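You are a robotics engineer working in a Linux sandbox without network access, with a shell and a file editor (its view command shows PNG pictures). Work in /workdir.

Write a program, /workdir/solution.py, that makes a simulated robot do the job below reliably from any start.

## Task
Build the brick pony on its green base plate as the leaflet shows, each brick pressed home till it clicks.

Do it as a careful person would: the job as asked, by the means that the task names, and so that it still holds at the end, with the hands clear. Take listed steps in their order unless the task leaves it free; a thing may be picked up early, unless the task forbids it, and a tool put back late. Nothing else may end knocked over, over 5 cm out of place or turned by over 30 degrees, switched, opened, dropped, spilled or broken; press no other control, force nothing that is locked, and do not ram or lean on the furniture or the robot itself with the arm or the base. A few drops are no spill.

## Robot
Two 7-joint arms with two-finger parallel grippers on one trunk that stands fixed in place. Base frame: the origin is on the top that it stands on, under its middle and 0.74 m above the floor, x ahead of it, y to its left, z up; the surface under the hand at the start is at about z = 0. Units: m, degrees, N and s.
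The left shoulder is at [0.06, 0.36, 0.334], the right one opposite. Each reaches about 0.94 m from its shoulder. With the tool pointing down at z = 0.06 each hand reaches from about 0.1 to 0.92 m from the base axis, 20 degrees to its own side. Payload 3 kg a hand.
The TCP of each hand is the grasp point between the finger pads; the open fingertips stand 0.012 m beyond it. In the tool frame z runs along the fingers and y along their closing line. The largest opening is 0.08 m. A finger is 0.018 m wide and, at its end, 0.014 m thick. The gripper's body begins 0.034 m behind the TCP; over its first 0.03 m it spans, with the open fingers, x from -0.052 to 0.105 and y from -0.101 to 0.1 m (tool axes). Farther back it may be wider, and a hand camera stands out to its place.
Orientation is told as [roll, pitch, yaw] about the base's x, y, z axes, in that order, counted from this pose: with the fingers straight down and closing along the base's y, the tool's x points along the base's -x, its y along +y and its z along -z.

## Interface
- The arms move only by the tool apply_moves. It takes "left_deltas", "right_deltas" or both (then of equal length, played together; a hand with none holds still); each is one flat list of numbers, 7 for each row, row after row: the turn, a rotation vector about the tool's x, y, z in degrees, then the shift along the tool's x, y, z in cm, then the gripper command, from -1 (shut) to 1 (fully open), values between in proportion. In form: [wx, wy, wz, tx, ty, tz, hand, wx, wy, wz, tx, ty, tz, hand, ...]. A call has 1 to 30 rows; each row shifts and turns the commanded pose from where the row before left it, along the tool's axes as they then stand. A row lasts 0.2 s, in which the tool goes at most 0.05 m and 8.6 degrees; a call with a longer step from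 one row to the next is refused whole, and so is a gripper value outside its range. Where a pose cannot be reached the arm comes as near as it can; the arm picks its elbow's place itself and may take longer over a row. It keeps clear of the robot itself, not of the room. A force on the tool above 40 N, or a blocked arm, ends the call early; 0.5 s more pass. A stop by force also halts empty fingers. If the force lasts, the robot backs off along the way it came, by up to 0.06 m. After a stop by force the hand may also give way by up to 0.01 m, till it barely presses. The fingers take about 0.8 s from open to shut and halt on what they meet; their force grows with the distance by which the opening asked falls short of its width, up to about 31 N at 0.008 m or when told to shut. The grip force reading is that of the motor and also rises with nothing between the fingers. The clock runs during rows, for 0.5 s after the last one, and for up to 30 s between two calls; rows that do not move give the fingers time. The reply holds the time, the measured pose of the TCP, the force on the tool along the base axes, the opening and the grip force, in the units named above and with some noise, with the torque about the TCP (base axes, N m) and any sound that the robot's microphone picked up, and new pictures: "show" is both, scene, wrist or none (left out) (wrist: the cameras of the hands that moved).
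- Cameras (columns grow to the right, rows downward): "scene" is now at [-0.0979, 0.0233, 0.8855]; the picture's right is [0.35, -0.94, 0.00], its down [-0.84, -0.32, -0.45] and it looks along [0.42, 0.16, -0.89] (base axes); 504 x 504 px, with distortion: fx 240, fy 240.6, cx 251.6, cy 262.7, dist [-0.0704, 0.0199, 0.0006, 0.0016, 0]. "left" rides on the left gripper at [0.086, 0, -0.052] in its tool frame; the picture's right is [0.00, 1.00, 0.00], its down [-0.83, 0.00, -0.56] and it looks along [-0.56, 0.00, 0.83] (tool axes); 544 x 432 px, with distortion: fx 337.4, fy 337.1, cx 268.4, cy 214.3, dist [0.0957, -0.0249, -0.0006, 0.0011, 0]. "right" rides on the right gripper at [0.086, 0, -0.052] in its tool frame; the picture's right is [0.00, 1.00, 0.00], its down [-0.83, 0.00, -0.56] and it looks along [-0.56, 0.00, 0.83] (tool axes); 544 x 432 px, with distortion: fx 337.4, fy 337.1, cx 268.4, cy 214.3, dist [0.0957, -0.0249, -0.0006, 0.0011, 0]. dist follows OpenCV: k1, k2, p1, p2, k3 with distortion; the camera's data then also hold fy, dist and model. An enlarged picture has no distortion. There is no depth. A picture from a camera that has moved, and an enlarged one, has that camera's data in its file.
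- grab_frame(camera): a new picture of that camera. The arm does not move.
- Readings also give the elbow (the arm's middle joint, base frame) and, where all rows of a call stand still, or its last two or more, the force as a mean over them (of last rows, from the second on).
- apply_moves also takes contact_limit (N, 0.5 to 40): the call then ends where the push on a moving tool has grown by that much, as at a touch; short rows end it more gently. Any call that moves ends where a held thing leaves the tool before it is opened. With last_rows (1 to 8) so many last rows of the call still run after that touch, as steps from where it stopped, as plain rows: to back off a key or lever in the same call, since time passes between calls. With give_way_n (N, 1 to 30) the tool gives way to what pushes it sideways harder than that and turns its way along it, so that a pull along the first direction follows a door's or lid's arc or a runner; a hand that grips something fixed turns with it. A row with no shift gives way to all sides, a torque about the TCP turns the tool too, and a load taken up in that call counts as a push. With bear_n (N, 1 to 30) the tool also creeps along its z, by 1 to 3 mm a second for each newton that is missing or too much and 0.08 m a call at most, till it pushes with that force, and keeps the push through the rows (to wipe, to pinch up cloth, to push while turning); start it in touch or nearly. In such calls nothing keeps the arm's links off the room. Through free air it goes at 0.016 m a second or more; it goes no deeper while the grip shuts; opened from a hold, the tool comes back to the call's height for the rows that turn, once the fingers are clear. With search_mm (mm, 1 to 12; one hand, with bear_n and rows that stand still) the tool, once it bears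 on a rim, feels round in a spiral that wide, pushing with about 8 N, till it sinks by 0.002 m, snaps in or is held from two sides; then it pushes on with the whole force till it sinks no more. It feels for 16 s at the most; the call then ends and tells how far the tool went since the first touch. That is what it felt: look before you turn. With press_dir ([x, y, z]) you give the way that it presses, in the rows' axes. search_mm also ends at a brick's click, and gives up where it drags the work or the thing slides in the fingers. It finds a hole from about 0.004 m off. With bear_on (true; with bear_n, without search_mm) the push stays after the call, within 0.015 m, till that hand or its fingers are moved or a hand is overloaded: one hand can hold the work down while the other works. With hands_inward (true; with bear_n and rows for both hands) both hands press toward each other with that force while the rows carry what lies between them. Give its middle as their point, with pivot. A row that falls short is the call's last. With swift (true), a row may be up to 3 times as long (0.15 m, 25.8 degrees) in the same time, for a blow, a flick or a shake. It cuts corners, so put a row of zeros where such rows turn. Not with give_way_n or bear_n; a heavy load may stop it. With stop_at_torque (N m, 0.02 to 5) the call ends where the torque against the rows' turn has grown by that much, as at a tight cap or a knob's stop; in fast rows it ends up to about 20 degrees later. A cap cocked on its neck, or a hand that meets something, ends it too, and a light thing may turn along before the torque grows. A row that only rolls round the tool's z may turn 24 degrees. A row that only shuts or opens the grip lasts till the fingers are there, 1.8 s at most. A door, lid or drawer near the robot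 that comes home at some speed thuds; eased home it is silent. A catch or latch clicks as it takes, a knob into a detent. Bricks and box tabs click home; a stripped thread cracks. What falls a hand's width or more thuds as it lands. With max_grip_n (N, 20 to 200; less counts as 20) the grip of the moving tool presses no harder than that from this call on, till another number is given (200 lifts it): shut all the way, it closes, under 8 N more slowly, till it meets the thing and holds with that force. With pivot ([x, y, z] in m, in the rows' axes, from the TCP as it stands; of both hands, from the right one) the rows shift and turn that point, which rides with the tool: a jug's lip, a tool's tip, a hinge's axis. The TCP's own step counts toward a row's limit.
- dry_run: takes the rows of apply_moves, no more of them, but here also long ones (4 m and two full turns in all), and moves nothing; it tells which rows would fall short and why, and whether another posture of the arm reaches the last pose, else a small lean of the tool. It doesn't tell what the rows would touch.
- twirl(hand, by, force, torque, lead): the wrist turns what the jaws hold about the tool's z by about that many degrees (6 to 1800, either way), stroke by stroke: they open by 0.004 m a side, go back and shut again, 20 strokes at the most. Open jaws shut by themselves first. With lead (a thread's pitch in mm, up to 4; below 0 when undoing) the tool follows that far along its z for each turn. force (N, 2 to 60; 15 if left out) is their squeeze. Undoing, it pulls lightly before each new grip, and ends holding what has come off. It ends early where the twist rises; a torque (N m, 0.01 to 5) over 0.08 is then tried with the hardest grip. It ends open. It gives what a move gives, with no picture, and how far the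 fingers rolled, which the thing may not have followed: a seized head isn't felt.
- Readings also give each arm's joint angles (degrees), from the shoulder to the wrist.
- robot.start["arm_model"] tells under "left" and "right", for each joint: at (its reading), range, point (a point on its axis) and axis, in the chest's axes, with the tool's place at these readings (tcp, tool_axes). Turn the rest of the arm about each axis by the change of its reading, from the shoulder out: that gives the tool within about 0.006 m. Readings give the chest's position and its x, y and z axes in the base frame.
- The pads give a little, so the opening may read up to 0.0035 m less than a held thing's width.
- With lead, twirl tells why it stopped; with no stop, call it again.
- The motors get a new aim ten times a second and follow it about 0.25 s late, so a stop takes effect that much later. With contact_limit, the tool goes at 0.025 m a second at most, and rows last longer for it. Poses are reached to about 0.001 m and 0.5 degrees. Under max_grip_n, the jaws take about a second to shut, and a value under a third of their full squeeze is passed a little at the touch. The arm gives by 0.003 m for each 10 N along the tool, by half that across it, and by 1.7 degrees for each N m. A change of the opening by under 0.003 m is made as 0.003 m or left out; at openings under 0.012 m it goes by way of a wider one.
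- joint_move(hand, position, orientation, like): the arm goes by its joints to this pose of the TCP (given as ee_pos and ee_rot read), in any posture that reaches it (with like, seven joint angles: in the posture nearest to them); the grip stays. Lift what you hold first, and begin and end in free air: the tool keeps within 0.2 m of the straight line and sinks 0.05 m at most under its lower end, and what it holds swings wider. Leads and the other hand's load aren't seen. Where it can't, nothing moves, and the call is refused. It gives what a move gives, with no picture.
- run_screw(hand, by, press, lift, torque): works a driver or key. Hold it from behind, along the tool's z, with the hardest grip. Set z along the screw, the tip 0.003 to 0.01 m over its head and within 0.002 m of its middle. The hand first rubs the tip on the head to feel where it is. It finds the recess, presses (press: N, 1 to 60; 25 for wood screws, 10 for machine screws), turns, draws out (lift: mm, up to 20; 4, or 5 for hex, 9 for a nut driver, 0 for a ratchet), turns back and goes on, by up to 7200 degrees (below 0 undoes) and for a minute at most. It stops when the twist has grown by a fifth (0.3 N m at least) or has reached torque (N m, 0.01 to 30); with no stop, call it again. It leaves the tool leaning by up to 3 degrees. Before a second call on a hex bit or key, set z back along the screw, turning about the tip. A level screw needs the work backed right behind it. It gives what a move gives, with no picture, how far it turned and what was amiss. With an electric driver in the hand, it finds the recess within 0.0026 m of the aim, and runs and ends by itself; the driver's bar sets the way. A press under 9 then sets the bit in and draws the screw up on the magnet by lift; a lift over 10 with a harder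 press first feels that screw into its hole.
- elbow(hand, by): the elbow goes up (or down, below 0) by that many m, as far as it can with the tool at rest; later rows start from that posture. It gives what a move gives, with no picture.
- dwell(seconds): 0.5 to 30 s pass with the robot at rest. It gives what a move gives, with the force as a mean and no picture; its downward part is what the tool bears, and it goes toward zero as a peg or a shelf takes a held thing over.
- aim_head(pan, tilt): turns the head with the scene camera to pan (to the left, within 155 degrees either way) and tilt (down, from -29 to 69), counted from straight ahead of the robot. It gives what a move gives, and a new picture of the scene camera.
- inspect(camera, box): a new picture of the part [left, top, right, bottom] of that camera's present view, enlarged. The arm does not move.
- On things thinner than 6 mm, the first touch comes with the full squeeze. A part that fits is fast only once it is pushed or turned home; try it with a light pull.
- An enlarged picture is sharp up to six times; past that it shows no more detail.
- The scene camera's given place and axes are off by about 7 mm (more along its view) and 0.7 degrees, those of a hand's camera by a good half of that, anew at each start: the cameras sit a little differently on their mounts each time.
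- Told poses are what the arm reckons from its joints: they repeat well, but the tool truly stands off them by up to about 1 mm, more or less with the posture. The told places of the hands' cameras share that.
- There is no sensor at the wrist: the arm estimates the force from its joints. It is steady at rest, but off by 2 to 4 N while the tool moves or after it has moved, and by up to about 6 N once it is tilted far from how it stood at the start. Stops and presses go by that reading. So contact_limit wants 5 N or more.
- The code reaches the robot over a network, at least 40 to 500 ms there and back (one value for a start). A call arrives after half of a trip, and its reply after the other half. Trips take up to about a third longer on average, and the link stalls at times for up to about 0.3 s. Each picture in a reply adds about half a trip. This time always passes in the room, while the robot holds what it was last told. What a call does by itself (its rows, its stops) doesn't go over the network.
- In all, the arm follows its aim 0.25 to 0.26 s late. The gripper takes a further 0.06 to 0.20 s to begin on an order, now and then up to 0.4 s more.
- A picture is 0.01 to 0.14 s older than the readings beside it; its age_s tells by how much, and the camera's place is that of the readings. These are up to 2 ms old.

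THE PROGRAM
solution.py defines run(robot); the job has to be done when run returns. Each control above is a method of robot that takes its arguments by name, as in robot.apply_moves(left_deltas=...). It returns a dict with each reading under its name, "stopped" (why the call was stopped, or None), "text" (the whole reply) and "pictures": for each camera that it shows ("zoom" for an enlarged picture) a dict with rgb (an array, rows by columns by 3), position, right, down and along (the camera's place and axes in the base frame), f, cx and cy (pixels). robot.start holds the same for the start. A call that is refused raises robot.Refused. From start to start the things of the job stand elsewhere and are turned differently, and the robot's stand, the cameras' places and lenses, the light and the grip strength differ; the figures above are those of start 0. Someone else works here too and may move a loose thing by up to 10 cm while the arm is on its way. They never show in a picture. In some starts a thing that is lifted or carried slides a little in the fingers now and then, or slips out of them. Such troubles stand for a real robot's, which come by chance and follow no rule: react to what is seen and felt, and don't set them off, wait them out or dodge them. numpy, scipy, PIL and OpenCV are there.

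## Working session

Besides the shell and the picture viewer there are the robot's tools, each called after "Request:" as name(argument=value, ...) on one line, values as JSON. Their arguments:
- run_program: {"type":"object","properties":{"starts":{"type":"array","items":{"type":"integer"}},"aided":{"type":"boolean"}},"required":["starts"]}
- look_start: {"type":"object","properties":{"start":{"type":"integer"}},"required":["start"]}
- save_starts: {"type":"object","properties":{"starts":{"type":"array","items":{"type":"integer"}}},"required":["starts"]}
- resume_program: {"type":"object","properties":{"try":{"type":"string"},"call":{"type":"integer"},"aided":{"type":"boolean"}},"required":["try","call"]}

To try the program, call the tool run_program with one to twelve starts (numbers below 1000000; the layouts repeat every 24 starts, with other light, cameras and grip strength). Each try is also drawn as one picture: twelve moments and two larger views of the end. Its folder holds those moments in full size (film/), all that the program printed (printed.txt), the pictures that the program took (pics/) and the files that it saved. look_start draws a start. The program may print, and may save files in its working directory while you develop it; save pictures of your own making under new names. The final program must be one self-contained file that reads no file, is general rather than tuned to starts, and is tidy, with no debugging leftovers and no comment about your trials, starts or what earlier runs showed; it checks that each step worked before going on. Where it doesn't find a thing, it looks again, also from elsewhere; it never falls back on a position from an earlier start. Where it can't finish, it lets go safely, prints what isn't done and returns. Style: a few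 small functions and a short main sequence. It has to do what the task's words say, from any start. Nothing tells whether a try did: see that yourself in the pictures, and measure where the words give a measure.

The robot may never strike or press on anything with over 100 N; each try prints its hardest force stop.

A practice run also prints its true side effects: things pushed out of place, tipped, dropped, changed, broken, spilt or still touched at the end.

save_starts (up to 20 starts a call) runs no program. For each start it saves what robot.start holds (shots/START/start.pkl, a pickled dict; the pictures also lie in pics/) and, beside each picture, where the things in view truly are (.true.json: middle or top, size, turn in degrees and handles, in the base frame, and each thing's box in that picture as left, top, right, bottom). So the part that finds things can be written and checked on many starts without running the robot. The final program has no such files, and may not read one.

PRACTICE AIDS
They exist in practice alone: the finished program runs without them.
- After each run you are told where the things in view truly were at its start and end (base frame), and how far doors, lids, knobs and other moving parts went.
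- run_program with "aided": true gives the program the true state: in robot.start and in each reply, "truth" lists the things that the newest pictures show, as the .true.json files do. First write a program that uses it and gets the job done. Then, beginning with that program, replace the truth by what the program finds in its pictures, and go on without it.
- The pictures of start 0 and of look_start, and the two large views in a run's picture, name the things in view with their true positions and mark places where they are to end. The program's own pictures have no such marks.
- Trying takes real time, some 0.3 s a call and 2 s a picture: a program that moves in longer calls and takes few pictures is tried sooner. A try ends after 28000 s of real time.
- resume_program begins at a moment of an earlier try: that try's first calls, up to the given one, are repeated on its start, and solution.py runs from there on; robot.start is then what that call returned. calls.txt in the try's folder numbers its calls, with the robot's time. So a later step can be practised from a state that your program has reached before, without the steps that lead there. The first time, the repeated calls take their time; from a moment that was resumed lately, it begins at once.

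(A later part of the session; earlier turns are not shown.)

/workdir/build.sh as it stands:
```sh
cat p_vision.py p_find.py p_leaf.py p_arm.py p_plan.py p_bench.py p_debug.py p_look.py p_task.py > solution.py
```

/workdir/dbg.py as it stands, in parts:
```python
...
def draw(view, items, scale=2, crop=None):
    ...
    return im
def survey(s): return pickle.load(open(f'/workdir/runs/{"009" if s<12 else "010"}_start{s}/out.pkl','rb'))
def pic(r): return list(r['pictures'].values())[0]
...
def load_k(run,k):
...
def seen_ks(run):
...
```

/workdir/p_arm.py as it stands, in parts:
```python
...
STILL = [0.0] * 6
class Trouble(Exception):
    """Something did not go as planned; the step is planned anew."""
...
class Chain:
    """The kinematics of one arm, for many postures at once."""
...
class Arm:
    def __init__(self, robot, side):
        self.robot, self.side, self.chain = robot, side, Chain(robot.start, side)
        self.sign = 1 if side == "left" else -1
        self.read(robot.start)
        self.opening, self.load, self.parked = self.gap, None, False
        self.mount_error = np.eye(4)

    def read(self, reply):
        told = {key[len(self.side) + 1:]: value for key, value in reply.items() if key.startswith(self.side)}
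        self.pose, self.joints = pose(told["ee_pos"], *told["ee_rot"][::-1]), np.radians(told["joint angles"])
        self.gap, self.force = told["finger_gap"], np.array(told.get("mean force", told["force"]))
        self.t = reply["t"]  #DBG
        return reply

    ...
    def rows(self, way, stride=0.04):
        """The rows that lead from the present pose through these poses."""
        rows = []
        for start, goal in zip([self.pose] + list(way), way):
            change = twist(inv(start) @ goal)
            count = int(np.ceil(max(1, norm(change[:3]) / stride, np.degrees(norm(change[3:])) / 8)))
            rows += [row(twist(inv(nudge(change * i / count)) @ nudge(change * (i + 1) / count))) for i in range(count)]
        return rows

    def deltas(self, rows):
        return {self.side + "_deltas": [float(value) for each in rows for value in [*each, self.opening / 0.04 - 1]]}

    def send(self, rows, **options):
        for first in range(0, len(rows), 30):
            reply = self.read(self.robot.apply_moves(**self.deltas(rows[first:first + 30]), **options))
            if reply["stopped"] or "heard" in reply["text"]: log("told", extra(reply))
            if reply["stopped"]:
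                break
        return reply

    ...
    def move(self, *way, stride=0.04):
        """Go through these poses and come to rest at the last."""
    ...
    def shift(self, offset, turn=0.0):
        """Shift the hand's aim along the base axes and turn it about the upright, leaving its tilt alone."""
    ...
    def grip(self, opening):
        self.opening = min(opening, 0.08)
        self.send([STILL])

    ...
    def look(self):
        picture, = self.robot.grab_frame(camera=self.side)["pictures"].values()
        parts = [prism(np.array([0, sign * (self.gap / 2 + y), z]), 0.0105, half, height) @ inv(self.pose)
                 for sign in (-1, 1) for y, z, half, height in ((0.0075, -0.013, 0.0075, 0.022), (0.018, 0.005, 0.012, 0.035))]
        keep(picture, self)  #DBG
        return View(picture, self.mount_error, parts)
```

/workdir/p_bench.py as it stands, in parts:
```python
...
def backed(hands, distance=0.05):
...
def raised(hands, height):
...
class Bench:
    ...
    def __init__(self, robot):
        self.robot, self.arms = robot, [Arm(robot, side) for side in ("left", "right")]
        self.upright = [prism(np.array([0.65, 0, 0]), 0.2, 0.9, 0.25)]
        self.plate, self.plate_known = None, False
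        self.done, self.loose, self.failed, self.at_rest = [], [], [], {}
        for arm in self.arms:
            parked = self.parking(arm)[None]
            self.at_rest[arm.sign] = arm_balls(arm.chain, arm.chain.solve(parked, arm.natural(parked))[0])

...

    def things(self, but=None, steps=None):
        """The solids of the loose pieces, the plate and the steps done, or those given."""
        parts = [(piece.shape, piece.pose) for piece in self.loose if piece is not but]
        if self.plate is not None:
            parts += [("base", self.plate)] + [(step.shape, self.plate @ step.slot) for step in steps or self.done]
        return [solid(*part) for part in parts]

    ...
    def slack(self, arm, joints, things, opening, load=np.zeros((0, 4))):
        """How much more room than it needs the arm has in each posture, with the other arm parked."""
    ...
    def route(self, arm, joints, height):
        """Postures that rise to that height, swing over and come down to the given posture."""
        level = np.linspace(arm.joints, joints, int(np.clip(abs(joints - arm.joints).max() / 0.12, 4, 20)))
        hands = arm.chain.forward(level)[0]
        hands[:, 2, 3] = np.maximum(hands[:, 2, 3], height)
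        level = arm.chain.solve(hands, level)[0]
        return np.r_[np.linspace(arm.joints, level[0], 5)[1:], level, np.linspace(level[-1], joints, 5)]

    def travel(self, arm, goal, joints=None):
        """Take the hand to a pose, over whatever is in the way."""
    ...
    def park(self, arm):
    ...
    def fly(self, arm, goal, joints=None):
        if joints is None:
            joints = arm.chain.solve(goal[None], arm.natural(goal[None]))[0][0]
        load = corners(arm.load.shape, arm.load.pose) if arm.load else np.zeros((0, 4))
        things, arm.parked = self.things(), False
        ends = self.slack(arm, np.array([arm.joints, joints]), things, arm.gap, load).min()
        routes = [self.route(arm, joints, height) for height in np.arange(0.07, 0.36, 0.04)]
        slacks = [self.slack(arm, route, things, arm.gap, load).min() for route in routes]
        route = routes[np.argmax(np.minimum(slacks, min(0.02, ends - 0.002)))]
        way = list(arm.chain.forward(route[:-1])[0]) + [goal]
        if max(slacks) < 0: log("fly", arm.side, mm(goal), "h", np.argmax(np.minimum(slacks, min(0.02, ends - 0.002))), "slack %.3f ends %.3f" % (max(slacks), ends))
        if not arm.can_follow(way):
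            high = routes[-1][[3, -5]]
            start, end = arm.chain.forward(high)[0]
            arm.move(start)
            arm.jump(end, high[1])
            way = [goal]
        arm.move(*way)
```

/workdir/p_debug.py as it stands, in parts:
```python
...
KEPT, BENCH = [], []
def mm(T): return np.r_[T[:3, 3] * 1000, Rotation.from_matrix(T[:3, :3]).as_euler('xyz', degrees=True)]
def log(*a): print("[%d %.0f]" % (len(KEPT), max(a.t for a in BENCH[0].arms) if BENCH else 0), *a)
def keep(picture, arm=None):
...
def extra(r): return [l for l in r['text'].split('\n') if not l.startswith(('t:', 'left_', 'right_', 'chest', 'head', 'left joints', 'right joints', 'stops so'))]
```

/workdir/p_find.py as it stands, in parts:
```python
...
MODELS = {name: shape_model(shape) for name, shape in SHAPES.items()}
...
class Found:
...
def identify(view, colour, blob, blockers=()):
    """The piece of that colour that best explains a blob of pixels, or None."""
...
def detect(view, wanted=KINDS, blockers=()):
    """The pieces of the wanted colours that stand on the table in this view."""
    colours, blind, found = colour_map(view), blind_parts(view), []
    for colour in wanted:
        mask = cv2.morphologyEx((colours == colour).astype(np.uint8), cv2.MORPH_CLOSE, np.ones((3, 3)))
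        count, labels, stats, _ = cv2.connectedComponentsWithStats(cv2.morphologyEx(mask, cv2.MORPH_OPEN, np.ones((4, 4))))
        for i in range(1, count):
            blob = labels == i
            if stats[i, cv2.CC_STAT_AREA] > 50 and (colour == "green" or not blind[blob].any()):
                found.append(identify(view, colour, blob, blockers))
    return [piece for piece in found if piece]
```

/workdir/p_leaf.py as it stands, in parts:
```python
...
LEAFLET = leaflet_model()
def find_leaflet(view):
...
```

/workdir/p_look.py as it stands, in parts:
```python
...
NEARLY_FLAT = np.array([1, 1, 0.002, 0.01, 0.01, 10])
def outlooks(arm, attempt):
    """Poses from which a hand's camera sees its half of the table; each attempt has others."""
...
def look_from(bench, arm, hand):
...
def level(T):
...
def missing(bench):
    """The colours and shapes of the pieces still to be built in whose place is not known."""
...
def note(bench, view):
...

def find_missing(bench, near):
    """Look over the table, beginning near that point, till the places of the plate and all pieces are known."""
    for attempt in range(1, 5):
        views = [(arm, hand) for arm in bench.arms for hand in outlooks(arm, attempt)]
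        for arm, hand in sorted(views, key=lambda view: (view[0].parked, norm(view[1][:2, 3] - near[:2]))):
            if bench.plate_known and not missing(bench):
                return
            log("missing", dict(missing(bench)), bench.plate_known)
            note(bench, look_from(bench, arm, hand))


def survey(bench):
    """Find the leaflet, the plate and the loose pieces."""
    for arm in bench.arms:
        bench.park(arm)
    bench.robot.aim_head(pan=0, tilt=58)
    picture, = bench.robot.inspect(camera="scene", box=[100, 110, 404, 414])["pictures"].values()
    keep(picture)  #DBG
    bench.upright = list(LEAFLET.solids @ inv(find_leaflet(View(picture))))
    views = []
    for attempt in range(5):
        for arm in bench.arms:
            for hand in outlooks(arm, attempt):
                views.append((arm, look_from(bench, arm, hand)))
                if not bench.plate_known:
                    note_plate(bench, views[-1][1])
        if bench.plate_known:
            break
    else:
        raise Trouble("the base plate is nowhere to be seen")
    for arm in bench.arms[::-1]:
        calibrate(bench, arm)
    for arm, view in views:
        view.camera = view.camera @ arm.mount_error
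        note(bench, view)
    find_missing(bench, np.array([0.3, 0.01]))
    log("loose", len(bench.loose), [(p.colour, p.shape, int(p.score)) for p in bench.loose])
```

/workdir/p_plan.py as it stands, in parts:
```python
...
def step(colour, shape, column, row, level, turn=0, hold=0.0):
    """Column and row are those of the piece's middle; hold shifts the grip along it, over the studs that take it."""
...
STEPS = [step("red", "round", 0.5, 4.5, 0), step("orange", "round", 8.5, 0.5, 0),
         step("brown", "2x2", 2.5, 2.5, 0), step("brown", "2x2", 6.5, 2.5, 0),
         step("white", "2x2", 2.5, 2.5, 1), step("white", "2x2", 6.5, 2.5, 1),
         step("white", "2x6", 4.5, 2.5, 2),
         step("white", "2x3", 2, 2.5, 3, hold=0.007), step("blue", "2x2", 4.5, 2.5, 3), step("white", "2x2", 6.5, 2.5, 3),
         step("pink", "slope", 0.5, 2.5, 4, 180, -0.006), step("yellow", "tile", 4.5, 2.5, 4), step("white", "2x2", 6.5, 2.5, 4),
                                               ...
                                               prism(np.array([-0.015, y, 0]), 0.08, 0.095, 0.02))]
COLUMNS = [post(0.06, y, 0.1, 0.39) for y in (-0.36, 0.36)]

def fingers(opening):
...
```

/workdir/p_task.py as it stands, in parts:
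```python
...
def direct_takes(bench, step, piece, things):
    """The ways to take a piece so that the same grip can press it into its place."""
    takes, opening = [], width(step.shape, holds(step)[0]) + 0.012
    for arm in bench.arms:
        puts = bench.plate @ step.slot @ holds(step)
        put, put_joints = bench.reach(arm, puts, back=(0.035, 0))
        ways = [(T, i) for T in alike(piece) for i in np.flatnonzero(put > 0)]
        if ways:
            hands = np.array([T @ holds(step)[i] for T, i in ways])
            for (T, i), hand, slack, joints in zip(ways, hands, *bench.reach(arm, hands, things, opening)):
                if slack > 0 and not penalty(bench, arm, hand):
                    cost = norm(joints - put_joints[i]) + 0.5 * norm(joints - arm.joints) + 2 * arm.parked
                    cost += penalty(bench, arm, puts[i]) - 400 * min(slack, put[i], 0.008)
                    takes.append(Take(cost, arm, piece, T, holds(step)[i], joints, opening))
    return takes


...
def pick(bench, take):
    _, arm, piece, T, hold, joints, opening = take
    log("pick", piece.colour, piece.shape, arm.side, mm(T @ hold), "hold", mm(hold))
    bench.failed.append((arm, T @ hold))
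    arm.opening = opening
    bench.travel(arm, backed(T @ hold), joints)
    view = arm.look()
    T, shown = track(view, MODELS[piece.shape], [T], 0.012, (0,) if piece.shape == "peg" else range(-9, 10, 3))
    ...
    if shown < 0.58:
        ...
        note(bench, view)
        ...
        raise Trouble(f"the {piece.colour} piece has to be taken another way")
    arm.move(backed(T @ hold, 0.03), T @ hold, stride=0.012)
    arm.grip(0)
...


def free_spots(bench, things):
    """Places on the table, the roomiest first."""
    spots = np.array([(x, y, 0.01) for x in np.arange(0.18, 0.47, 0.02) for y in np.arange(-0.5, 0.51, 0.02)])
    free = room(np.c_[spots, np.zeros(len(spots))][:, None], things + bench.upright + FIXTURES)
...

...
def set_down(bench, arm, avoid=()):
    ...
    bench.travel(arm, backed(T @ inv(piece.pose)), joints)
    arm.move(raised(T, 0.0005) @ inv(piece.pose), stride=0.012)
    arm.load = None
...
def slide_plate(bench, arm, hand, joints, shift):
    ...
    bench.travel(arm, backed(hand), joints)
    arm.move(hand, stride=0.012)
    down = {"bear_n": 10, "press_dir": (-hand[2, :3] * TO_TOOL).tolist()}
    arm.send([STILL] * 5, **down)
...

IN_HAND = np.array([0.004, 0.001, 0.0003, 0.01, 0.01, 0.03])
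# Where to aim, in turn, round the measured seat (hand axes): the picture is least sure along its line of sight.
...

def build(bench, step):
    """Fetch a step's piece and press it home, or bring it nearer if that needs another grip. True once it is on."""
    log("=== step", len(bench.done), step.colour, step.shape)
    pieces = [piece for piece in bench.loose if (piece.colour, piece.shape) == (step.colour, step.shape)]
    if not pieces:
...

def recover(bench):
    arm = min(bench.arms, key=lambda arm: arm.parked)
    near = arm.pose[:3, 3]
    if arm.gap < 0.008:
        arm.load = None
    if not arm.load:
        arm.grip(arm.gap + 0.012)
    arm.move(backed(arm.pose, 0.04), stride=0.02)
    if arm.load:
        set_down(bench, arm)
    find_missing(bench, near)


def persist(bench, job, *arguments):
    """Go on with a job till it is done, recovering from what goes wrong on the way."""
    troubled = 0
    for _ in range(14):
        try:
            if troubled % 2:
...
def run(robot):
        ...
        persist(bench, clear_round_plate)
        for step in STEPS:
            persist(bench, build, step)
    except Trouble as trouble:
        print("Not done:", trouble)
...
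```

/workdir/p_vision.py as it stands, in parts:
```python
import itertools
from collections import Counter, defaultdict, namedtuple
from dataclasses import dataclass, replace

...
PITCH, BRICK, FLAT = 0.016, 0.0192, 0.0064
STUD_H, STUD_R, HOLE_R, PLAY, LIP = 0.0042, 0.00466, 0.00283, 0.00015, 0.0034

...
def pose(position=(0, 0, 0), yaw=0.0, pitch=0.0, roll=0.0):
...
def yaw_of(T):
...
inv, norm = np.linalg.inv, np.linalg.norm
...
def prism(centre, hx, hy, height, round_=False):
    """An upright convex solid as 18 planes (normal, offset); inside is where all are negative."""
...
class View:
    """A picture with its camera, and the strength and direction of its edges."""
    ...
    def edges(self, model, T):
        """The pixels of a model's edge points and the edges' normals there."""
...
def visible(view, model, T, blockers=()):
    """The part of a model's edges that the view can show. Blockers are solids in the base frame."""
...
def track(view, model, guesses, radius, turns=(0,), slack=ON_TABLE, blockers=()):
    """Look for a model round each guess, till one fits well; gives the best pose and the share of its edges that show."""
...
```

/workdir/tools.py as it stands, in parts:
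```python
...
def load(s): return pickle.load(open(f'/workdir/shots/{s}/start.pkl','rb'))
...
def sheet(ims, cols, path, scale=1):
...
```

```bash
cd /workdir && export OMP_NUM_THREADS=1 && python - <<'EOF'
import re
def sub(f,a,b,n=1):
    s=open(f).read(); assert s.count(a)>=1,(f,a); assert n!=1 or s.count(a)==1,(f,a,s.count(a)); open(f,'w').write(s.replace(a,b))
sub('p_vision.py',"0.0042, 0.00466, 0.00283, 0.00015, 0.0034","0.0041, 0.00466, 0.00285, 0.0002, 0.0068")
sub('p_find.py','''            if stats[i, cv2.CC_STAT_AREA] > 50 and (colour == "green" or not blind[blob].any()):
                found.append(identify(view, colour, blob, blockers))''','''            if stats[i, cv2.CC_STAT_AREA] > 50 and (colour == "green" or not blind[blob].any()):
                around = (cv2.dilate(blob.astype(np.uint8), np.ones((25, 25))) > 0) & ~blob
                if np.mean(colours[around] == "wood") > 0.15:
                    found.append(identify(view, colour, blob, blockers))''')
# arm
sub('p_arm.py','''        self.read(robot.start)
        self.opening,''','''        self.sounds = Counter()
        self.read(robot.start)
        self.opening,''')
sub('p_arm.py','''        self.t = reply["t"]  #DBG
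''','''        self.sounds.update(re.findall("click|pop", "".join(re.findall("heard:.*", reply["text"]))))
        self.t = reply["t"]  #DBG
        if reply["stopped"] or "heard" in reply["text"]: log("told", extra(reply))
''')
sub('p_arm.py','''            if reply["stopped"] or "heard" in reply["text"]: log("told", extra(reply))
            if reply["stopped"]:''','''            if reply["stopped"]:''')
sub('p_arm.py','''        """The rows that lead from the present pose through these poses."""''','''        """The rows that lead from the present pose through these poses. Near the table the hand sinks slowly."""''')
sub('p_arm.py','''            count = int(np.ceil(max(1, norm(change[:3]) / stride, np.degrees(norm(change[3:])) / 8)))''','''            sink = (start[2, 3] - goal[2, 3]) * (goal[2, 3] < 0.24)
            count = int(np.ceil(max(1, norm(change[:3]) / stride, np.degrees(norm(change[3:])) / 8, sink / 0.009)))''')
sub('p_arm.py',"self.opening / 0.04 - 1]]}","min(self.opening / 0.04 - 1, 1)]]}")
sub('p_arm.py',"self.opening = min(opening, 0.08)","self.opening = opening")
sub('p_arm.py','''        picture, = self.robot.grab_frame(camera=self.side)["pictures"].values()''','''        picture, = self.read(self.robot.grab_frame(camera=self.side))["pictures"].values()''')
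sub('p_vision.py',"import itertools\n","import itertools\nimport re\n")
# wall and routes
sub('p_plan.py','''COLUMNS = [''','''WALL = prism(np.array([1.0, 0, 0]), 0.28, 2, 2)
COLUMNS = [''')
sub('p_look.py',"bench.upright = list(LEAFLET.solids @ inv(find_leaflet(View(picture))))","bench.upright = [WALL, *LEAFLET.solids @ inv(find_leaflet(View(picture)))]")
sub('p_bench.py',"self.upright = [prism(np.array([0.65, 0, 0]), 0.2, 0.9, 0.25)]","self.upright = [WALL, prism(np.array([0.65, 0, 0]), 0.2, 0.9, 0.25)]")
sub('p_bench.py','''        hands[:, 2, 3] = np.maximum(hands[:, 2, 3], height)
''','''        hands[:, 2, 3] = np.maximum(hands[:, 2, 3], height)
        hands[:, 0, 3] -= np.maximum(0, backed(hands, 0.25)[:, 0, 3] - 0.58)
''')
sub('p_bench.py','''        routes = [self.route(arm, joints, height) for height in np.arange(0.07, 0.36, 0.04)]
        slacks = [self.slack(arm, route, things, arm.gap, load).min() for route in routes]
        route = routes[np.argmax(np.minimum(slacks, min(0.02, ends - 0.002)))]
''','''        swollen = [planes - [0, 0, 0, 0.015] for planes in things]
        routes = [self.route(arm, joints, height) for height in np.arange(0.07 if self.plate_known else 0.23, 0.36, 0.04)]
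        slacks = [min(self.slack(arm, route, things, arm.gap, load).min(), self.slack(arm, route[4:-5], swollen, arm.gap, load).min())
                  for route in routes]
        route = routes[np.argmax(np.minimum(slacks, min(0.01, ends - 0.002)))]
''')
sub('p_bench.py','''np.argmax(np.minimum(slacks, min(0.02, ends - 0.002))), "slack''','''np.argmax(np.minimum(slacks, min(0.01, ends - 0.002))), "slack''')
sub('p_bench.py','''    def things(self''','''    def loose_joints(self):
        """By what was heard: how many of the steps done are not clicked home."""
        return len(self.done) + sum(arm.sounds["pop"] - arm.sounds["click"] for arm in self.arms)

    def things(self''')
# task
sub('p_task.py',"np.arange(-0.5, 0.51, 0.02)","np.arange(-0.34, 0.35, 0.02)")
sub('p_task.py',"arm.move(backed(T @ hold, 0.03), T @ hold, stride=0.012)","arm.move(backed(T @ hold, 0.03), T @ hold)")
sub('p_task.py',"arm.move(raised(T, 0.0005) @ inv(piece.pose), stride=0.012)","arm.move(raised(T, 0.0005) @ inv(piece.pose))")
sub('p_task.py',"    arm.move(hand, stride=0.012)\n","    arm.move(hand)\n")
s=open('p_task.py').read()
a=s.index("IN_HAND ="); b=s.index("def build(bench, step)")
s=s[:a]+'''IN_HAND = np.array([1, 1, 1, 0.01, 0.02, 0.03])
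# Where to aim, in turn, round the measured seat (hand axes): the picture is least sure along its line of sight.
AIMS = 0.0007 * np.array([(0, 0, 0), (0, 0, 0), (1, 0, 0), (-1, 0, 0), (0, 1, 0), (0, -1, 0), (2, 0, 0), (-2, 0, 0)])


def sight_held(arm, view, blockers=()):
    """The pose of the held piece, which may have slid or swung in the fingers."""
    slides = [pose((0, 0, -0.002 * down), 0, swing) for swing in (0, 7, -7) for down in (0, 1, -1, 2, 3, 4)]
    turns = (0,) if arm.load.shape == "peg" else range(-4, 5, 2)
    T, shown = track(view, MODELS[arm.load.shape], [arm.pose @ slide @ arm.load.pose for slide in slides], 0.003, turns, IN_HAND, blockers)
    log("held", T is not None and mm(inv(arm.pose) @ T @ inv(arm.load.pose)), "%.2f" % shown)
    if shown < 0.5:
        raise Trouble("the piece has slid too far in the fingers")
    arm.load.pose = inv(arm.pose) @ T
    return T


def sight(bench, arm, radius):
    """Measure the held piece and the pony in one picture; gives the plate's pose as that picture has it."""
    view, pony = arm.look(), bench.pony()
    piece = sight_held(arm, view, pony.solids @ inv(bench.plate))
    plate, shown = track(view, pony, [bench.plate], radius, (-1, 0, 1), NEARLY_FLAT, MODELS[arm.load.shape].solids @ inv(piece))
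    log("plate", plate is not None and mm(inv(bench.plate) @ plate), "%.2f" % shown)
    if shown < 0.6:
        bench.plate_known = False
        raise Trouble("the pony is not where it was")
    bench.plate = level(plate)
    return plate


def line_up(arm, goal):
    """Bring the held piece as near to a pose as the arm's finest steps allow; gives what remains."""
    for tries_left in (3, 2, 1, 0):
        piece = arm.pose @ arm.load.pose
        miss, turn = (goal - piece)[:3, 3], yaw_of(inv(piece) @ goal)
        if not tries_left or abs(miss).max() < 0.0006 and abs(turn) < 0.35:
            log("  miss", 3 - tries_left, miss * 1000, "%.2f" % turn, mm(inv(goal) @ piece)[3:5])
            return miss
        arm.shift(miss.round(3), round(2 * turn) / 2)


def press(bench, arm, seat):
    """Set the held piece on its studs and push, harder if it sinks, till every joint has clicked; tells whether it is on."""
    rest, clicks = line_up(arm, raised(seat, STUD_H + 0.002)), arm.sounds["click"]
    push = np.r_[(2 * rest[:2]).round(3), -0.004]
    for _ in range(12):
        stopped = arm.shift(push)["stopped"]
        height = (inv(seat) @ arm.pose @ arm.load.pose)[2, 3]
        log("  push", mm(inv(seat) @ arm.pose @ arm.load.pose), arm.force)
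        if bench.loose_joints() < 0 and arm.sounds["click"] > clicks:
            return True
        if stopped or height < -0.004 or arm.force[2] > np.interp(height, (0.001, 0.0026, 0.0034), (34, 27, 12)):
            break
        push = np.array([0, 0, -0.002 if arm.force[2] < 24 else -0.001])
    return height < 0.0015 and arm.sounds["click"] > clicks


def mount(bench, arm, step):
    aside = pose(0.0015 * np.sign(step.slot - (bench.done or [step])[-1].slot)[:3, 3] * [1, 1, 0])
    bench.travel(arm, raised(bench.plate @ step.slot, 0.032) @ inv(arm.load.pose))
    plate = sight(bench, arm, 0.005)
    arm.move(raised(plate @ aside @ step.slot, STUD_H + 0.003) @ inv(arm.load.pose))
    for aim in AIMS:
        clicked = press(bench, arm, pose(arm.pose[:3, :3] @ aim) @ sight(bench, arm, 0.002) @ step.slot)
        arm.shift(np.array([0, 0, max(0, arm.force[2] - 4) * 0.0003 + 0.003 * (not clicked)]))
        if clicked:
            break
    else:
        raise Trouble("the piece did not click")
    arm.look()  #DBG
    log("seen", bench.loose_joints() + 1, arm.force)
    arm.load = None
    bench.done.append(step)
    arm.grip(arm.gap + 0.01)
    arm.move(raised(arm.pose, 0.04), stride=0.02)


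'''+s[b:]
a=s.index("def recover(bench)"); b=s.index("def persist")
s=s[:a]+'''def recover(bench):
    """Back off, put down what is still held, and find what has gone missing."""
    arm = min(bench.arms, key=lambda arm: arm.parked)
    near = arm.pose[:3, 3]
    arm.send([STILL] * 3)
    if arm.gap < 0.008:
        arm.load = None
    if not arm.load:
        arm.grip(arm.gap + 0.012)
    arm.move(backed(arm.pose, 0.04), stride=0.02)
    arm.look()  #DBG
    if arm.load:
        look_round(bench, near, lambda: bench.plate_known, [arm])
        set_down(bench, arm)
    find_missing(bench, near)


'''+s[b:]
s=s.replace('''    for arm in bench.arms:
        if not arm.parked:
            bench.park(arm)
''','''    for arm in bench.arms:
        if not arm.parked:
            with contextlib.suppress(Trouble):
                bench.park(arm)
''')
open('p_task.py','w').write(s)
sub('p_vision.py',"import itertools\n","import contextlib\nimport itertools\n")
s=open('p_look.py').read()
a=s.index("def find_missing"); b=s.index("def survey")
s=s[:a]+'''def look_round(bench, near, enough, arms):
    """Look over the table, beginning near that point, till enough is known."""
    for attempt in range(1, 5):
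        views = [(arm, hand) for arm in arms for hand in outlooks(arm, attempt)]
        for arm, hand in sorted(views, key=lambda view: (view[0].parked, norm(view[1][:2, 3] - near[:2]))):
            if enough():
                return
            log("missing", dict(missing(bench)), bench.plate_known)
            note(bench, look_from(bench, arm, hand))


def find_missing(bench, near):
    look_round(bench, near, lambda: bench.plate_known and not missing(bench), bench.arms)


'''+s[b:]
open('p_look.py','w').write(s)
sub('p_debug.py',"def log(*a): print(\"[%d %.0f]\" % (len(KEPT), max(a.t for a in BENCH[0].arms) if BENCH else 0), *a)","def log(*a): print(\"[%d %.0f]\" % (len(KEPT), max(a.t for a in BENCH[0].arms) if BENCH else 0), *a, flush=True)")
EOF
sh build.sh && python - <<'EOF'
from dbg import *
import time
run='018_start22'
print(S.Fake if hasattr(S,'Fake') else '', survey(1)[2].keys())
class A: pass
S.log=lambda *a:None
for k in seen_ks(run)+[88]:
  for kk in (k-1,k):
    d=load_k(run,kk); v=d['view']; shape,held=d['load']; H=d['pose']; st=S.STEPS[len(d['done'])]; m=S.MODELS[shape]
    a=A(); a.pose=H; a.load=S.Found('x',shape,held,1)
    t=time.time()
    slides = [S.pose((0, 0, -0.002 * down), 0, swing) for swing in (0, 7, -7) for down in (0, 1, -1, 2, 3, 4)]
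    T,sh=S.track(v,m,[H@s@held for s in slides],0.003,range(-4,5,2),S.IN_HAND,d['pony'].solids@S.inv(d['plate']))
    t=time.time()-t
    plate,sp=S.track(v,d['pony'],[d['plate']],0.003,(-1,0,1),S.NEARLY_FLAT,m.solids@S.inv(T))
    true=plate@st.slot
    print(kk,'%-6s %-5s'%(st.colour,shape),'inhand',S.mm(S.inv(H)@T@S.inv(held)),'%.2f %.2f %.1fs'%(sh,sp,t), np.r_[1000*(T-true)[:3,3]@H[:3,:3],S.mm(S.inv(true)@T)[3:]] if kk==k else '')
EOF
```

```text
 dict_keys(['stopped', 'text', 'taken', 'pictures'])
22 red    round inhand [ 0.01  0.04  0.62  0.08 -0.06  0.02] 0.72 0.83 0.7s 
23 red    round inhand [-0.12  0.15  0.51  0.09 -0.38  0.1 ] 0.67 0.85 0.7s [ 0.08  0.21  0.04  0.03  0.22 -0.09]
26 orange round inhand [ 0.21 -0.04  0.21 -0.18  0.3  -0.01] 0.72 0.88 0.7s 
27 orange round inhand [ 0.32 -0.02  0.3  -0.01 -0.45  0.2 ] 0.72 0.88 0.7s [ 0.66 -0.07 -0.19 -0.38 -0.2   0.16]
30 brown  2x2   inhand [-0.4   0.01  0.29  0.17 -0.18  0.13] 0.79 0.83 0.0s 
31 brown  2x2   inhand [-0.72 -0.15  1.03  0.22 -0.11  0.3 ] 0.76 0.85 0.0s [-0.01  0.04  0.06 -0.01  0.12  0.17]
34 brown  2x2   inhand [-0.49 -0.1   0.64  0.17  0.24  0.43] 0.75 0.82 0.9s 
35 brown  2x2   inhand [ 0.46 -0.14  0.25  0.05 -0.11  0.45] 0.76 0.81 0.0s [ 0.57  0.   -0.27  0.09 -0.19  0.25]
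38 white  2x2   inhand [-0.46 -0.11  0.61  0.11 -0.29  0.62] 0.85 0.81 0.1s 
39 white  2x2   inhand [-0.55  0.16  0.8   0.3  -0.23  0.65] 0.85 0.82 0.1s [ 0.02  0.07  0.14 -0.27 -0.05  0.03]
43 white  2x2   inhand [-0.56  0.13  1.    0.31 -0.3   0.79] 0.78 0.81 0.1s 
44 white  2x2   inhand [-0.62  0.01  0.92  0.31 -0.04  0.58] 0.82 0.81 0.1s [-0.26 -0.03  0.33 -0.2  -0.11  0.01]
47 white  2x6   inhand [-0.9  -0.28  0.37  0.06 -0.31 -0.08] 0.74 0.86 1.6s 
48 white  2x6   inhand [-0.64 -0.18  0.58 -0.12 -0.91 -0.11] 0.73 0.87 1.6s [-0.1   0.15  0.26  0.09  0.14 -0.07]
51 white  2x3   inhand [-0.1  -0.37  1.66 -0.2  -0.22  0.67] 0.76 0.79 0.1s 
52 white  2x3   inhand [-0.09 -0.38  2.23 -0.19 -0.24  0.6 ] 0.74 0.82 1.2s [ 0.12 -0.02  0.14  0.01 -0.12  0.14]
55 blue   2x2   inhand [-0.23 -0.11  0.5  -0.04 -0.2   0.2 ] 0.80 0.80 0.1s 
56 blue   2x2   inhand [-0.14  0.19  0.76  0.06 -0.26  0.34] 0.81 0.82 0.1s [ 0.36  0.14  0.09 -0.07  0.52  0.1 ]
59 white  2x2   inhand [-0.84 -0.3   0.64  0.07 -0.05  0.41] 0.75 0.80 1.1s 
60 white  2x2   inhand [-0.49 -0.01  0.95  0.07  0.06  0.44] 0.74 0.79 1.1s [-0.18  0.14  0.22 -0.05  0.23  0.06]
64 pink   slope inhand [-0.12 -0.37  0.25 -0.04  0.75  0.12] 0.84 0.84 0.1s 
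65 pink   slope inhand [-0.15 -0.23  0.14 -0.05  0.86  0.1 ] 0.86 0.85 0.1s [ 0.05 -0.2  -0.09 -0.1  -0.64  0.25]
68 yellow tile  inhand [ 0.82 -0.34 -0.45 -0.1  -0.22  0.19] 0.88 0.80 0.0s 
69 yellow tile  inhand [-0.07  0.13  0.02 -0.14  0.23  0.  ] 0.89 0.79 0.0s [ 0.19  0.01 -0.23 -0.03  0.26 -0.3 ]
73 white  2x2   inhand [-0.67 -0.15  0.77  0.22 -0.14  0.46] 0.81 0.86 0.1s 
74 white  2x2   inhand [-0.75  0.23  0.52  0.41 -0.07  0.59] 0.78 0.88 0.1s [ 0.36 -0.   -0.11  0.02  0.02  0.45]
78 white  2x3   inhand [-0.08 -0.01  0.66  0.09 -0.18  0.43] 0.75 0.74 0.1s 
79 white  2x3   inhand [-0.17  0.08  0.61  0.17 -0.3   0.44] 0.76 0.76 0.1s [ 0.03  0.16  0.64 -0.42 -0.12  0.11]
82 white  1x2   inhand [ 0.18 -0.43  0.26  0.24  0.43  0.39] 0.75 0.73 0.1s 
83 white  1x2   inhand [ 0.51 -0.35  0.21  0.3   0.37  0.38] 0.73 0.75 1.0s [ 0.53  0.1  -0.11 -0.37 -0.44  0.33]
87 pink   slope inhand [-1.79 -0.28  1.46  0.19 -0.    0.54] 0.65 0.74 1.1s 
88 pink   slope inhand [-2.08  0.1   1.64  0.18  0.37  0.46] 0.61 0.73 1.1s [-1.14 -0.07  0.6   0.22  0.1  -0.02]
```

```bash
cd /workdir && export OMP_NUM_THREADS=1 && python - <<'EOF'
from dbg import *
run='018_start22'; ims=[]
for k in (85,86,87,88):
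    d=load_k(run,k); v=d['view']; shape,held=d['load']; H=d['pose']; st=S.STEPS[len(d['done'])]; m=S.MODELS[shape]
    bl=d['pony'].solids@S.inv(d['plate'])
    slides = [S.pose((0, 0, -0.002 * down), 0, swing) for swing in (0, 7, -7) for down in (0, 1, -1, 2, 3, 4)]
    for g in slides[:4]:
        T,sh=S.track(v,m,[H@g@held],0.003,range(-4,5,2),S.IN_HAND,bl); print(k,S.mm(S.inv(H)@T@S.inv(held)),'%.2f'%sh)
    T,sh=S.track(v,m,[H@g@held for g in slides],0.003,range(-4,5,2),S.IN_HAND,bl)
    at=v.edges(S.visible(v,m,T,bl),T)[0]
    ims.append(draw(v,[(at,(255,0,0))],4,(190,80,350,280)))
sheet(ims,4,'v/a.png',0.75)
EOF
```

```text
85 [-0.52 -0.19  0.54  0.18 -0.01  0.5 ] 0.77
85 [-0.51 -0.2   0.53  0.1  -0.01  0.38] 0.78
85 [-0.52 -0.24  0.54 -0.38 -0.03 -0.25] 0.77
85 [-2.99 -0.6  -2.19  0.06 -0.49 -4.71] 0.18
86 [-0.59 -0.19  0.54  0.18  0.37  0.78] 0.75
86 [-0.67 -0.21  0.6  -0.05  0.4   0.39] 0.74
86 [-0.68 -0.17  0.6   0.2   0.42  0.8 ] 0.74
86 [-2.94 -2.15 -2.84 -0.11 -0.24 -3.37] 0.28
87 [-1.92 -0.27  1.51  0.36 -0.19  1.43] 0.65
87 [-1.79 -0.28  1.46  0.19 -0.    0.54] 0.65
87 [-1.77 -0.31  1.44  0.11 -0.05  0.27] 0.64
87 [-0.38 -2.13 -3.69 -0.04  0.38 -3.57] 0.26
88 [-0.43  0.31  0.67  0.5   0.37  1.25] 0.58
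88 [ 1.88  0.01 -1.22 -0.3  -0.3   5.26] 0.47
88 [-2.08  0.1   1.64  0.18  0.37  0.46] 0.61
88 [ 0.37 -2.4  -3.94 -0.04 -0.09 -1.98] 0.25
```

View /workdir/v/a.png

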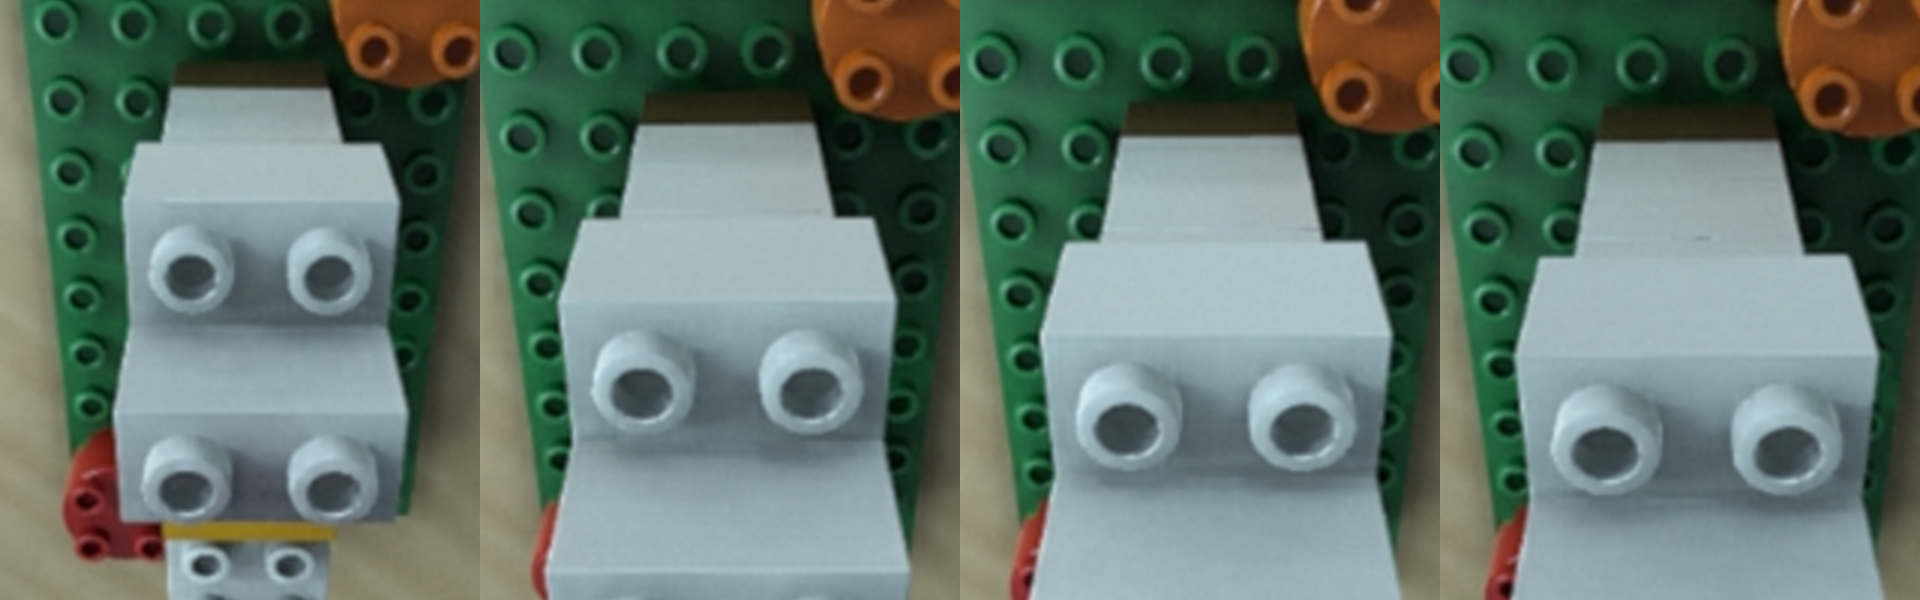

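```bash
cd /workdir && export OMP_NUM_THREADS=1 && python - <<'EOF'
from dbg import *
run='018_start22'; ims=[]
for k in (85,86,87,88):
    d=load_k(run,k); v=d['view']; shape,held=d['load']; H=d['pose']; st=S.STEPS[len(d['done'])]; m=S.MODELS[shape]
    bl=d['pony'].solids@S.inv(d['plate'])
    slides = [S.pose((0, 0, -0.002 * down), 0, swing) for swing in (0, 7, -7) for down in (0, 1, -1, 2, 3, 4)]
    T,sh=S.track(v,m,[H@g@held for g in slides],0.003,range(-4,5,2),S.IN_HAND,bl)
    at=v.edges(S.visible(v,m,T,bl),T)[0]
    ims.append(draw(v,[(at,(255,0,0))],3,(170,230,370,432)))
sheet(ims,4,'v/a.png',0.8)
EOF
```

```text
(no output)
```

View /workdir/v/a.png

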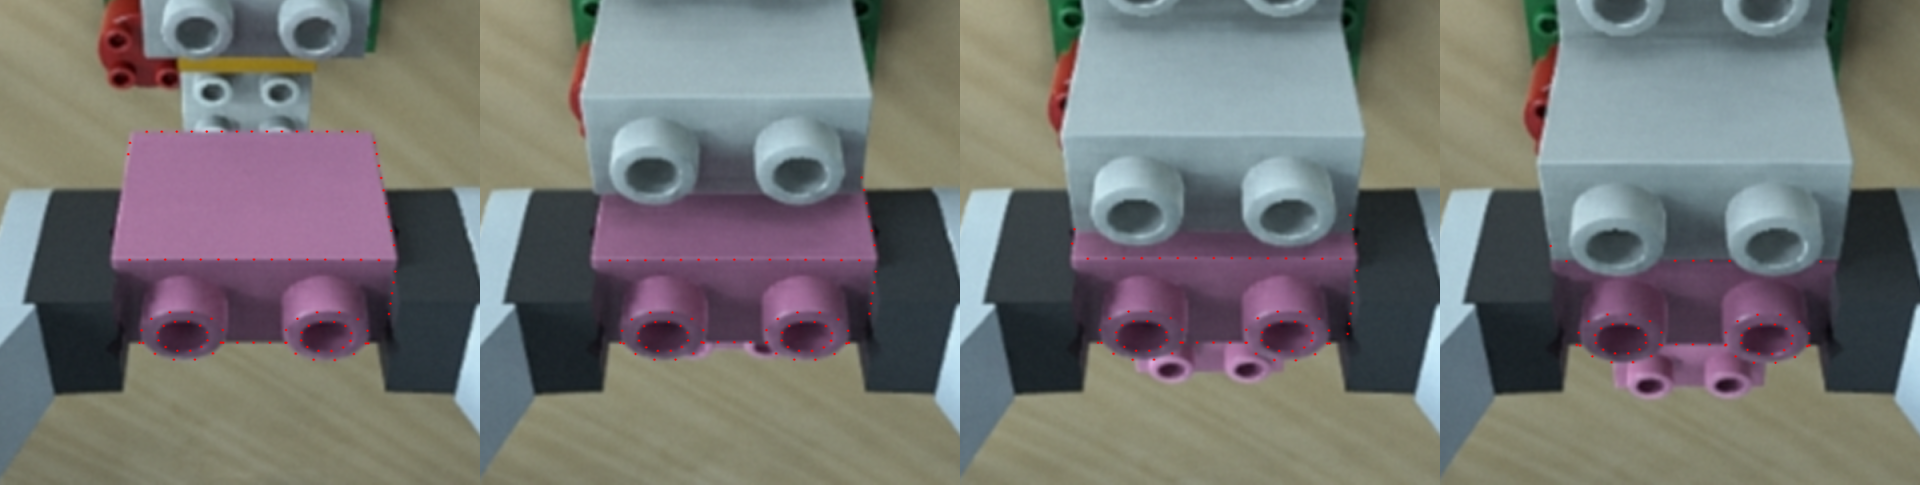

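```bash
cd /workdir && export OMP_NUM_THREADS=1 && python - <<'EOF'
def sub(f,a,b,n=1):
    s=open(f).read(); assert s.count(a)>=1,(f,a); assert n!=1 or s.count(a)==1,(f,a,s.count(a)); open(f,'w').write(s.replace(a,b))
sub('p_arm.py','''    def __init__(self, robot, side):
        self.robot, self.side, self.chain = robot, side, Chain(robot.start, side)
        self.sign = 1 if side == "left" else -1
        self.sounds = Counter()
''','''    def __init__(self, robot, side, sounds):
        self.robot, self.side, self.sounds, self.chain = robot, side, sounds, Chain(robot.start, side)
        self.sign = 1 if side == "left" else -1
''')
sub('p_arm.py','''self.read(self.robot.grab_frame(camera=self.side))["pictures"]''','''self.robot.grab_frame(camera=self.side)["pictures"]''')
sub('p_bench.py','''        self.robot, self.arms = robot, [Arm(robot, side) for side in ("left", "right")]
''','''        self.robot, self.sounds, self.unclicked = robot, Counter(), 0
        self.arms = [Arm(robot, side, self.sounds) for side in ("left", "right")]
''')
sub('p_bench.py','''    def loose_joints(self):
        """By what was heard: how many of the steps done are not clicked home."""
        return len(self.done) + sum(arm.sounds["pop"] - arm.sounds["click"] for arm in self.arms)

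''','')
s=open('p_task.py').read()
a=s.index("def sight_held"); b=s.index("def line_up")
s=s[:a]+'''def sight_held(arm, view):
    """Measure the held piece, which may have slid or swung in the fingers."""
    slides = [pose((0, 0, -0.002 * down), 0, swing) for swing in (0, 7, -7) for down in (0, 1, -1, 2, 3, 4)]
    turns = (0,) if arm.load.shape == "peg" else range(-4, 5, 2)
    T, shown = track(view, MODELS[arm.load.shape], [arm.pose @ slide @ arm.load.pose for slide in slides], 0.003, turns, IN_HAND)
    log("held", T is not None and mm(inv(arm.pose) @ T @ inv(arm.load.pose)), "%.2f" % shown)
    if shown < 0.5:
        raise Trouble("the piece has slid too far in the fingers")
    arm.load.pose = inv(arm.pose) @ T


def sight_plate(bench, arm, view, radius):
    """The plate's pose as this view has it."""
    held = MODELS[arm.load.shape].solids @ inv(arm.pose @ arm.load.pose)
    plate, shown = track(view, bench.pony(), [bench.plate], radius, (-1, 0, 1), NEARLY_FLAT, held)
    log("plate", plate is not None and mm(inv(bench.plate) @ plate), "%.2f" % shown)
    if shown < 0.6:
        bench.plate_known = False
        raise Trouble("the pony is not where it was")
    bench.plate = level(plate)
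    return plate


'''+s[b:]
a=s.index("def press"); b=s.index("def build(bench, step)")
s=s[:a]+'''def press(arm, seat):
    """Set the held piece on its studs and push, harder if it sinks, till it clicks, and with it any joint that has popped."""
    push = np.r_[(2 * line_up(arm, raised(seat, STUD_H + 0.002))[:2]).round(3), -0.004]
    for _ in range(12):
        stopped = arm.shift(push)["stopped"]
        height = (inv(seat) @ arm.pose @ arm.load.pose)[2, 3]
        log("  push", mm(inv(seat) @ arm.pose @ arm.load.pose), arm.force)
        if arm.sounds["click"] > arm.sounds["pop"]:
            return True
        if stopped or height < -0.004 or arm.force[2] > np.interp(height, (0.001, 0.0026, 0.0034), (34, 27, 12)):
            break
        push = np.array([0, 0, -0.002 if arm.force[2] < 24 else -0.001])
    return height < 0.0015 and arm.sounds["click"] > 0


def mount(bench, arm, step):
    aside = pose(0.0015 * np.sign(step.slot - (bench.done or [step])[-1].slot)[:3, 3] * [1, 1, 0])
    bench.travel(arm, raised(bench.plate @ step.slot, 0.032) @ inv(arm.load.pose))
    for aim in AIMS:
        view = arm.look()
        sight_held(arm, view)
        arm.move(raised(sight_plate(bench, arm, view, 0.005) @ aside @ step.slot, STUD_H + 0.003) @ inv(arm.load.pose))
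        if press(arm, pose(arm.pose[:3, :3] @ aim) @ sight_plate(bench, arm, arm.look(), 0.002) @ step.slot):
            break
        arm.move(raised(arm.pose, 0.03), stride=0.008)
    else:
        raise Trouble("the piece did not click")
    bench.done.append(step)
    bench.unclicked += 1 + bench.sounds["pop"] - bench.sounds["click"]
    bench.sounds.clear()
    arm.shift(np.array([0, 0, max(0, arm.force[2] - 4) * 0.0003]))
    arm.look()  #DBG
    log("seen", bench.unclicked, arm.force)
    arm.load = None
    arm.grip(arm.gap + 0.01)
    arm.move(raised(arm.pose, 0.04), stride=0.02)


'''+s[b:]
s=s.replace('''        for step in STEPS:
            persist(bench, build, step)
''','''        for step in STEPS:
            persist(bench, build, step)
''')
s=s.replace('''    log("=== step", len(bench.done), step.colour, step.shape)
''','''    if step in bench.done:
        return True
    log("=== step", len(bench.done), step.colour, step.shape)
''')
open('p_task.py','w').write(s)
EOF
sh build.sh && timeout 500 python t14.py 22 0
```

```text
22 relays 1 ['cleared 0'] 6s
0 relays 7 ['slide left [ 0.16 -0.18  0.  ] lean 46 after 3', 'cleared 0'] 47s
```

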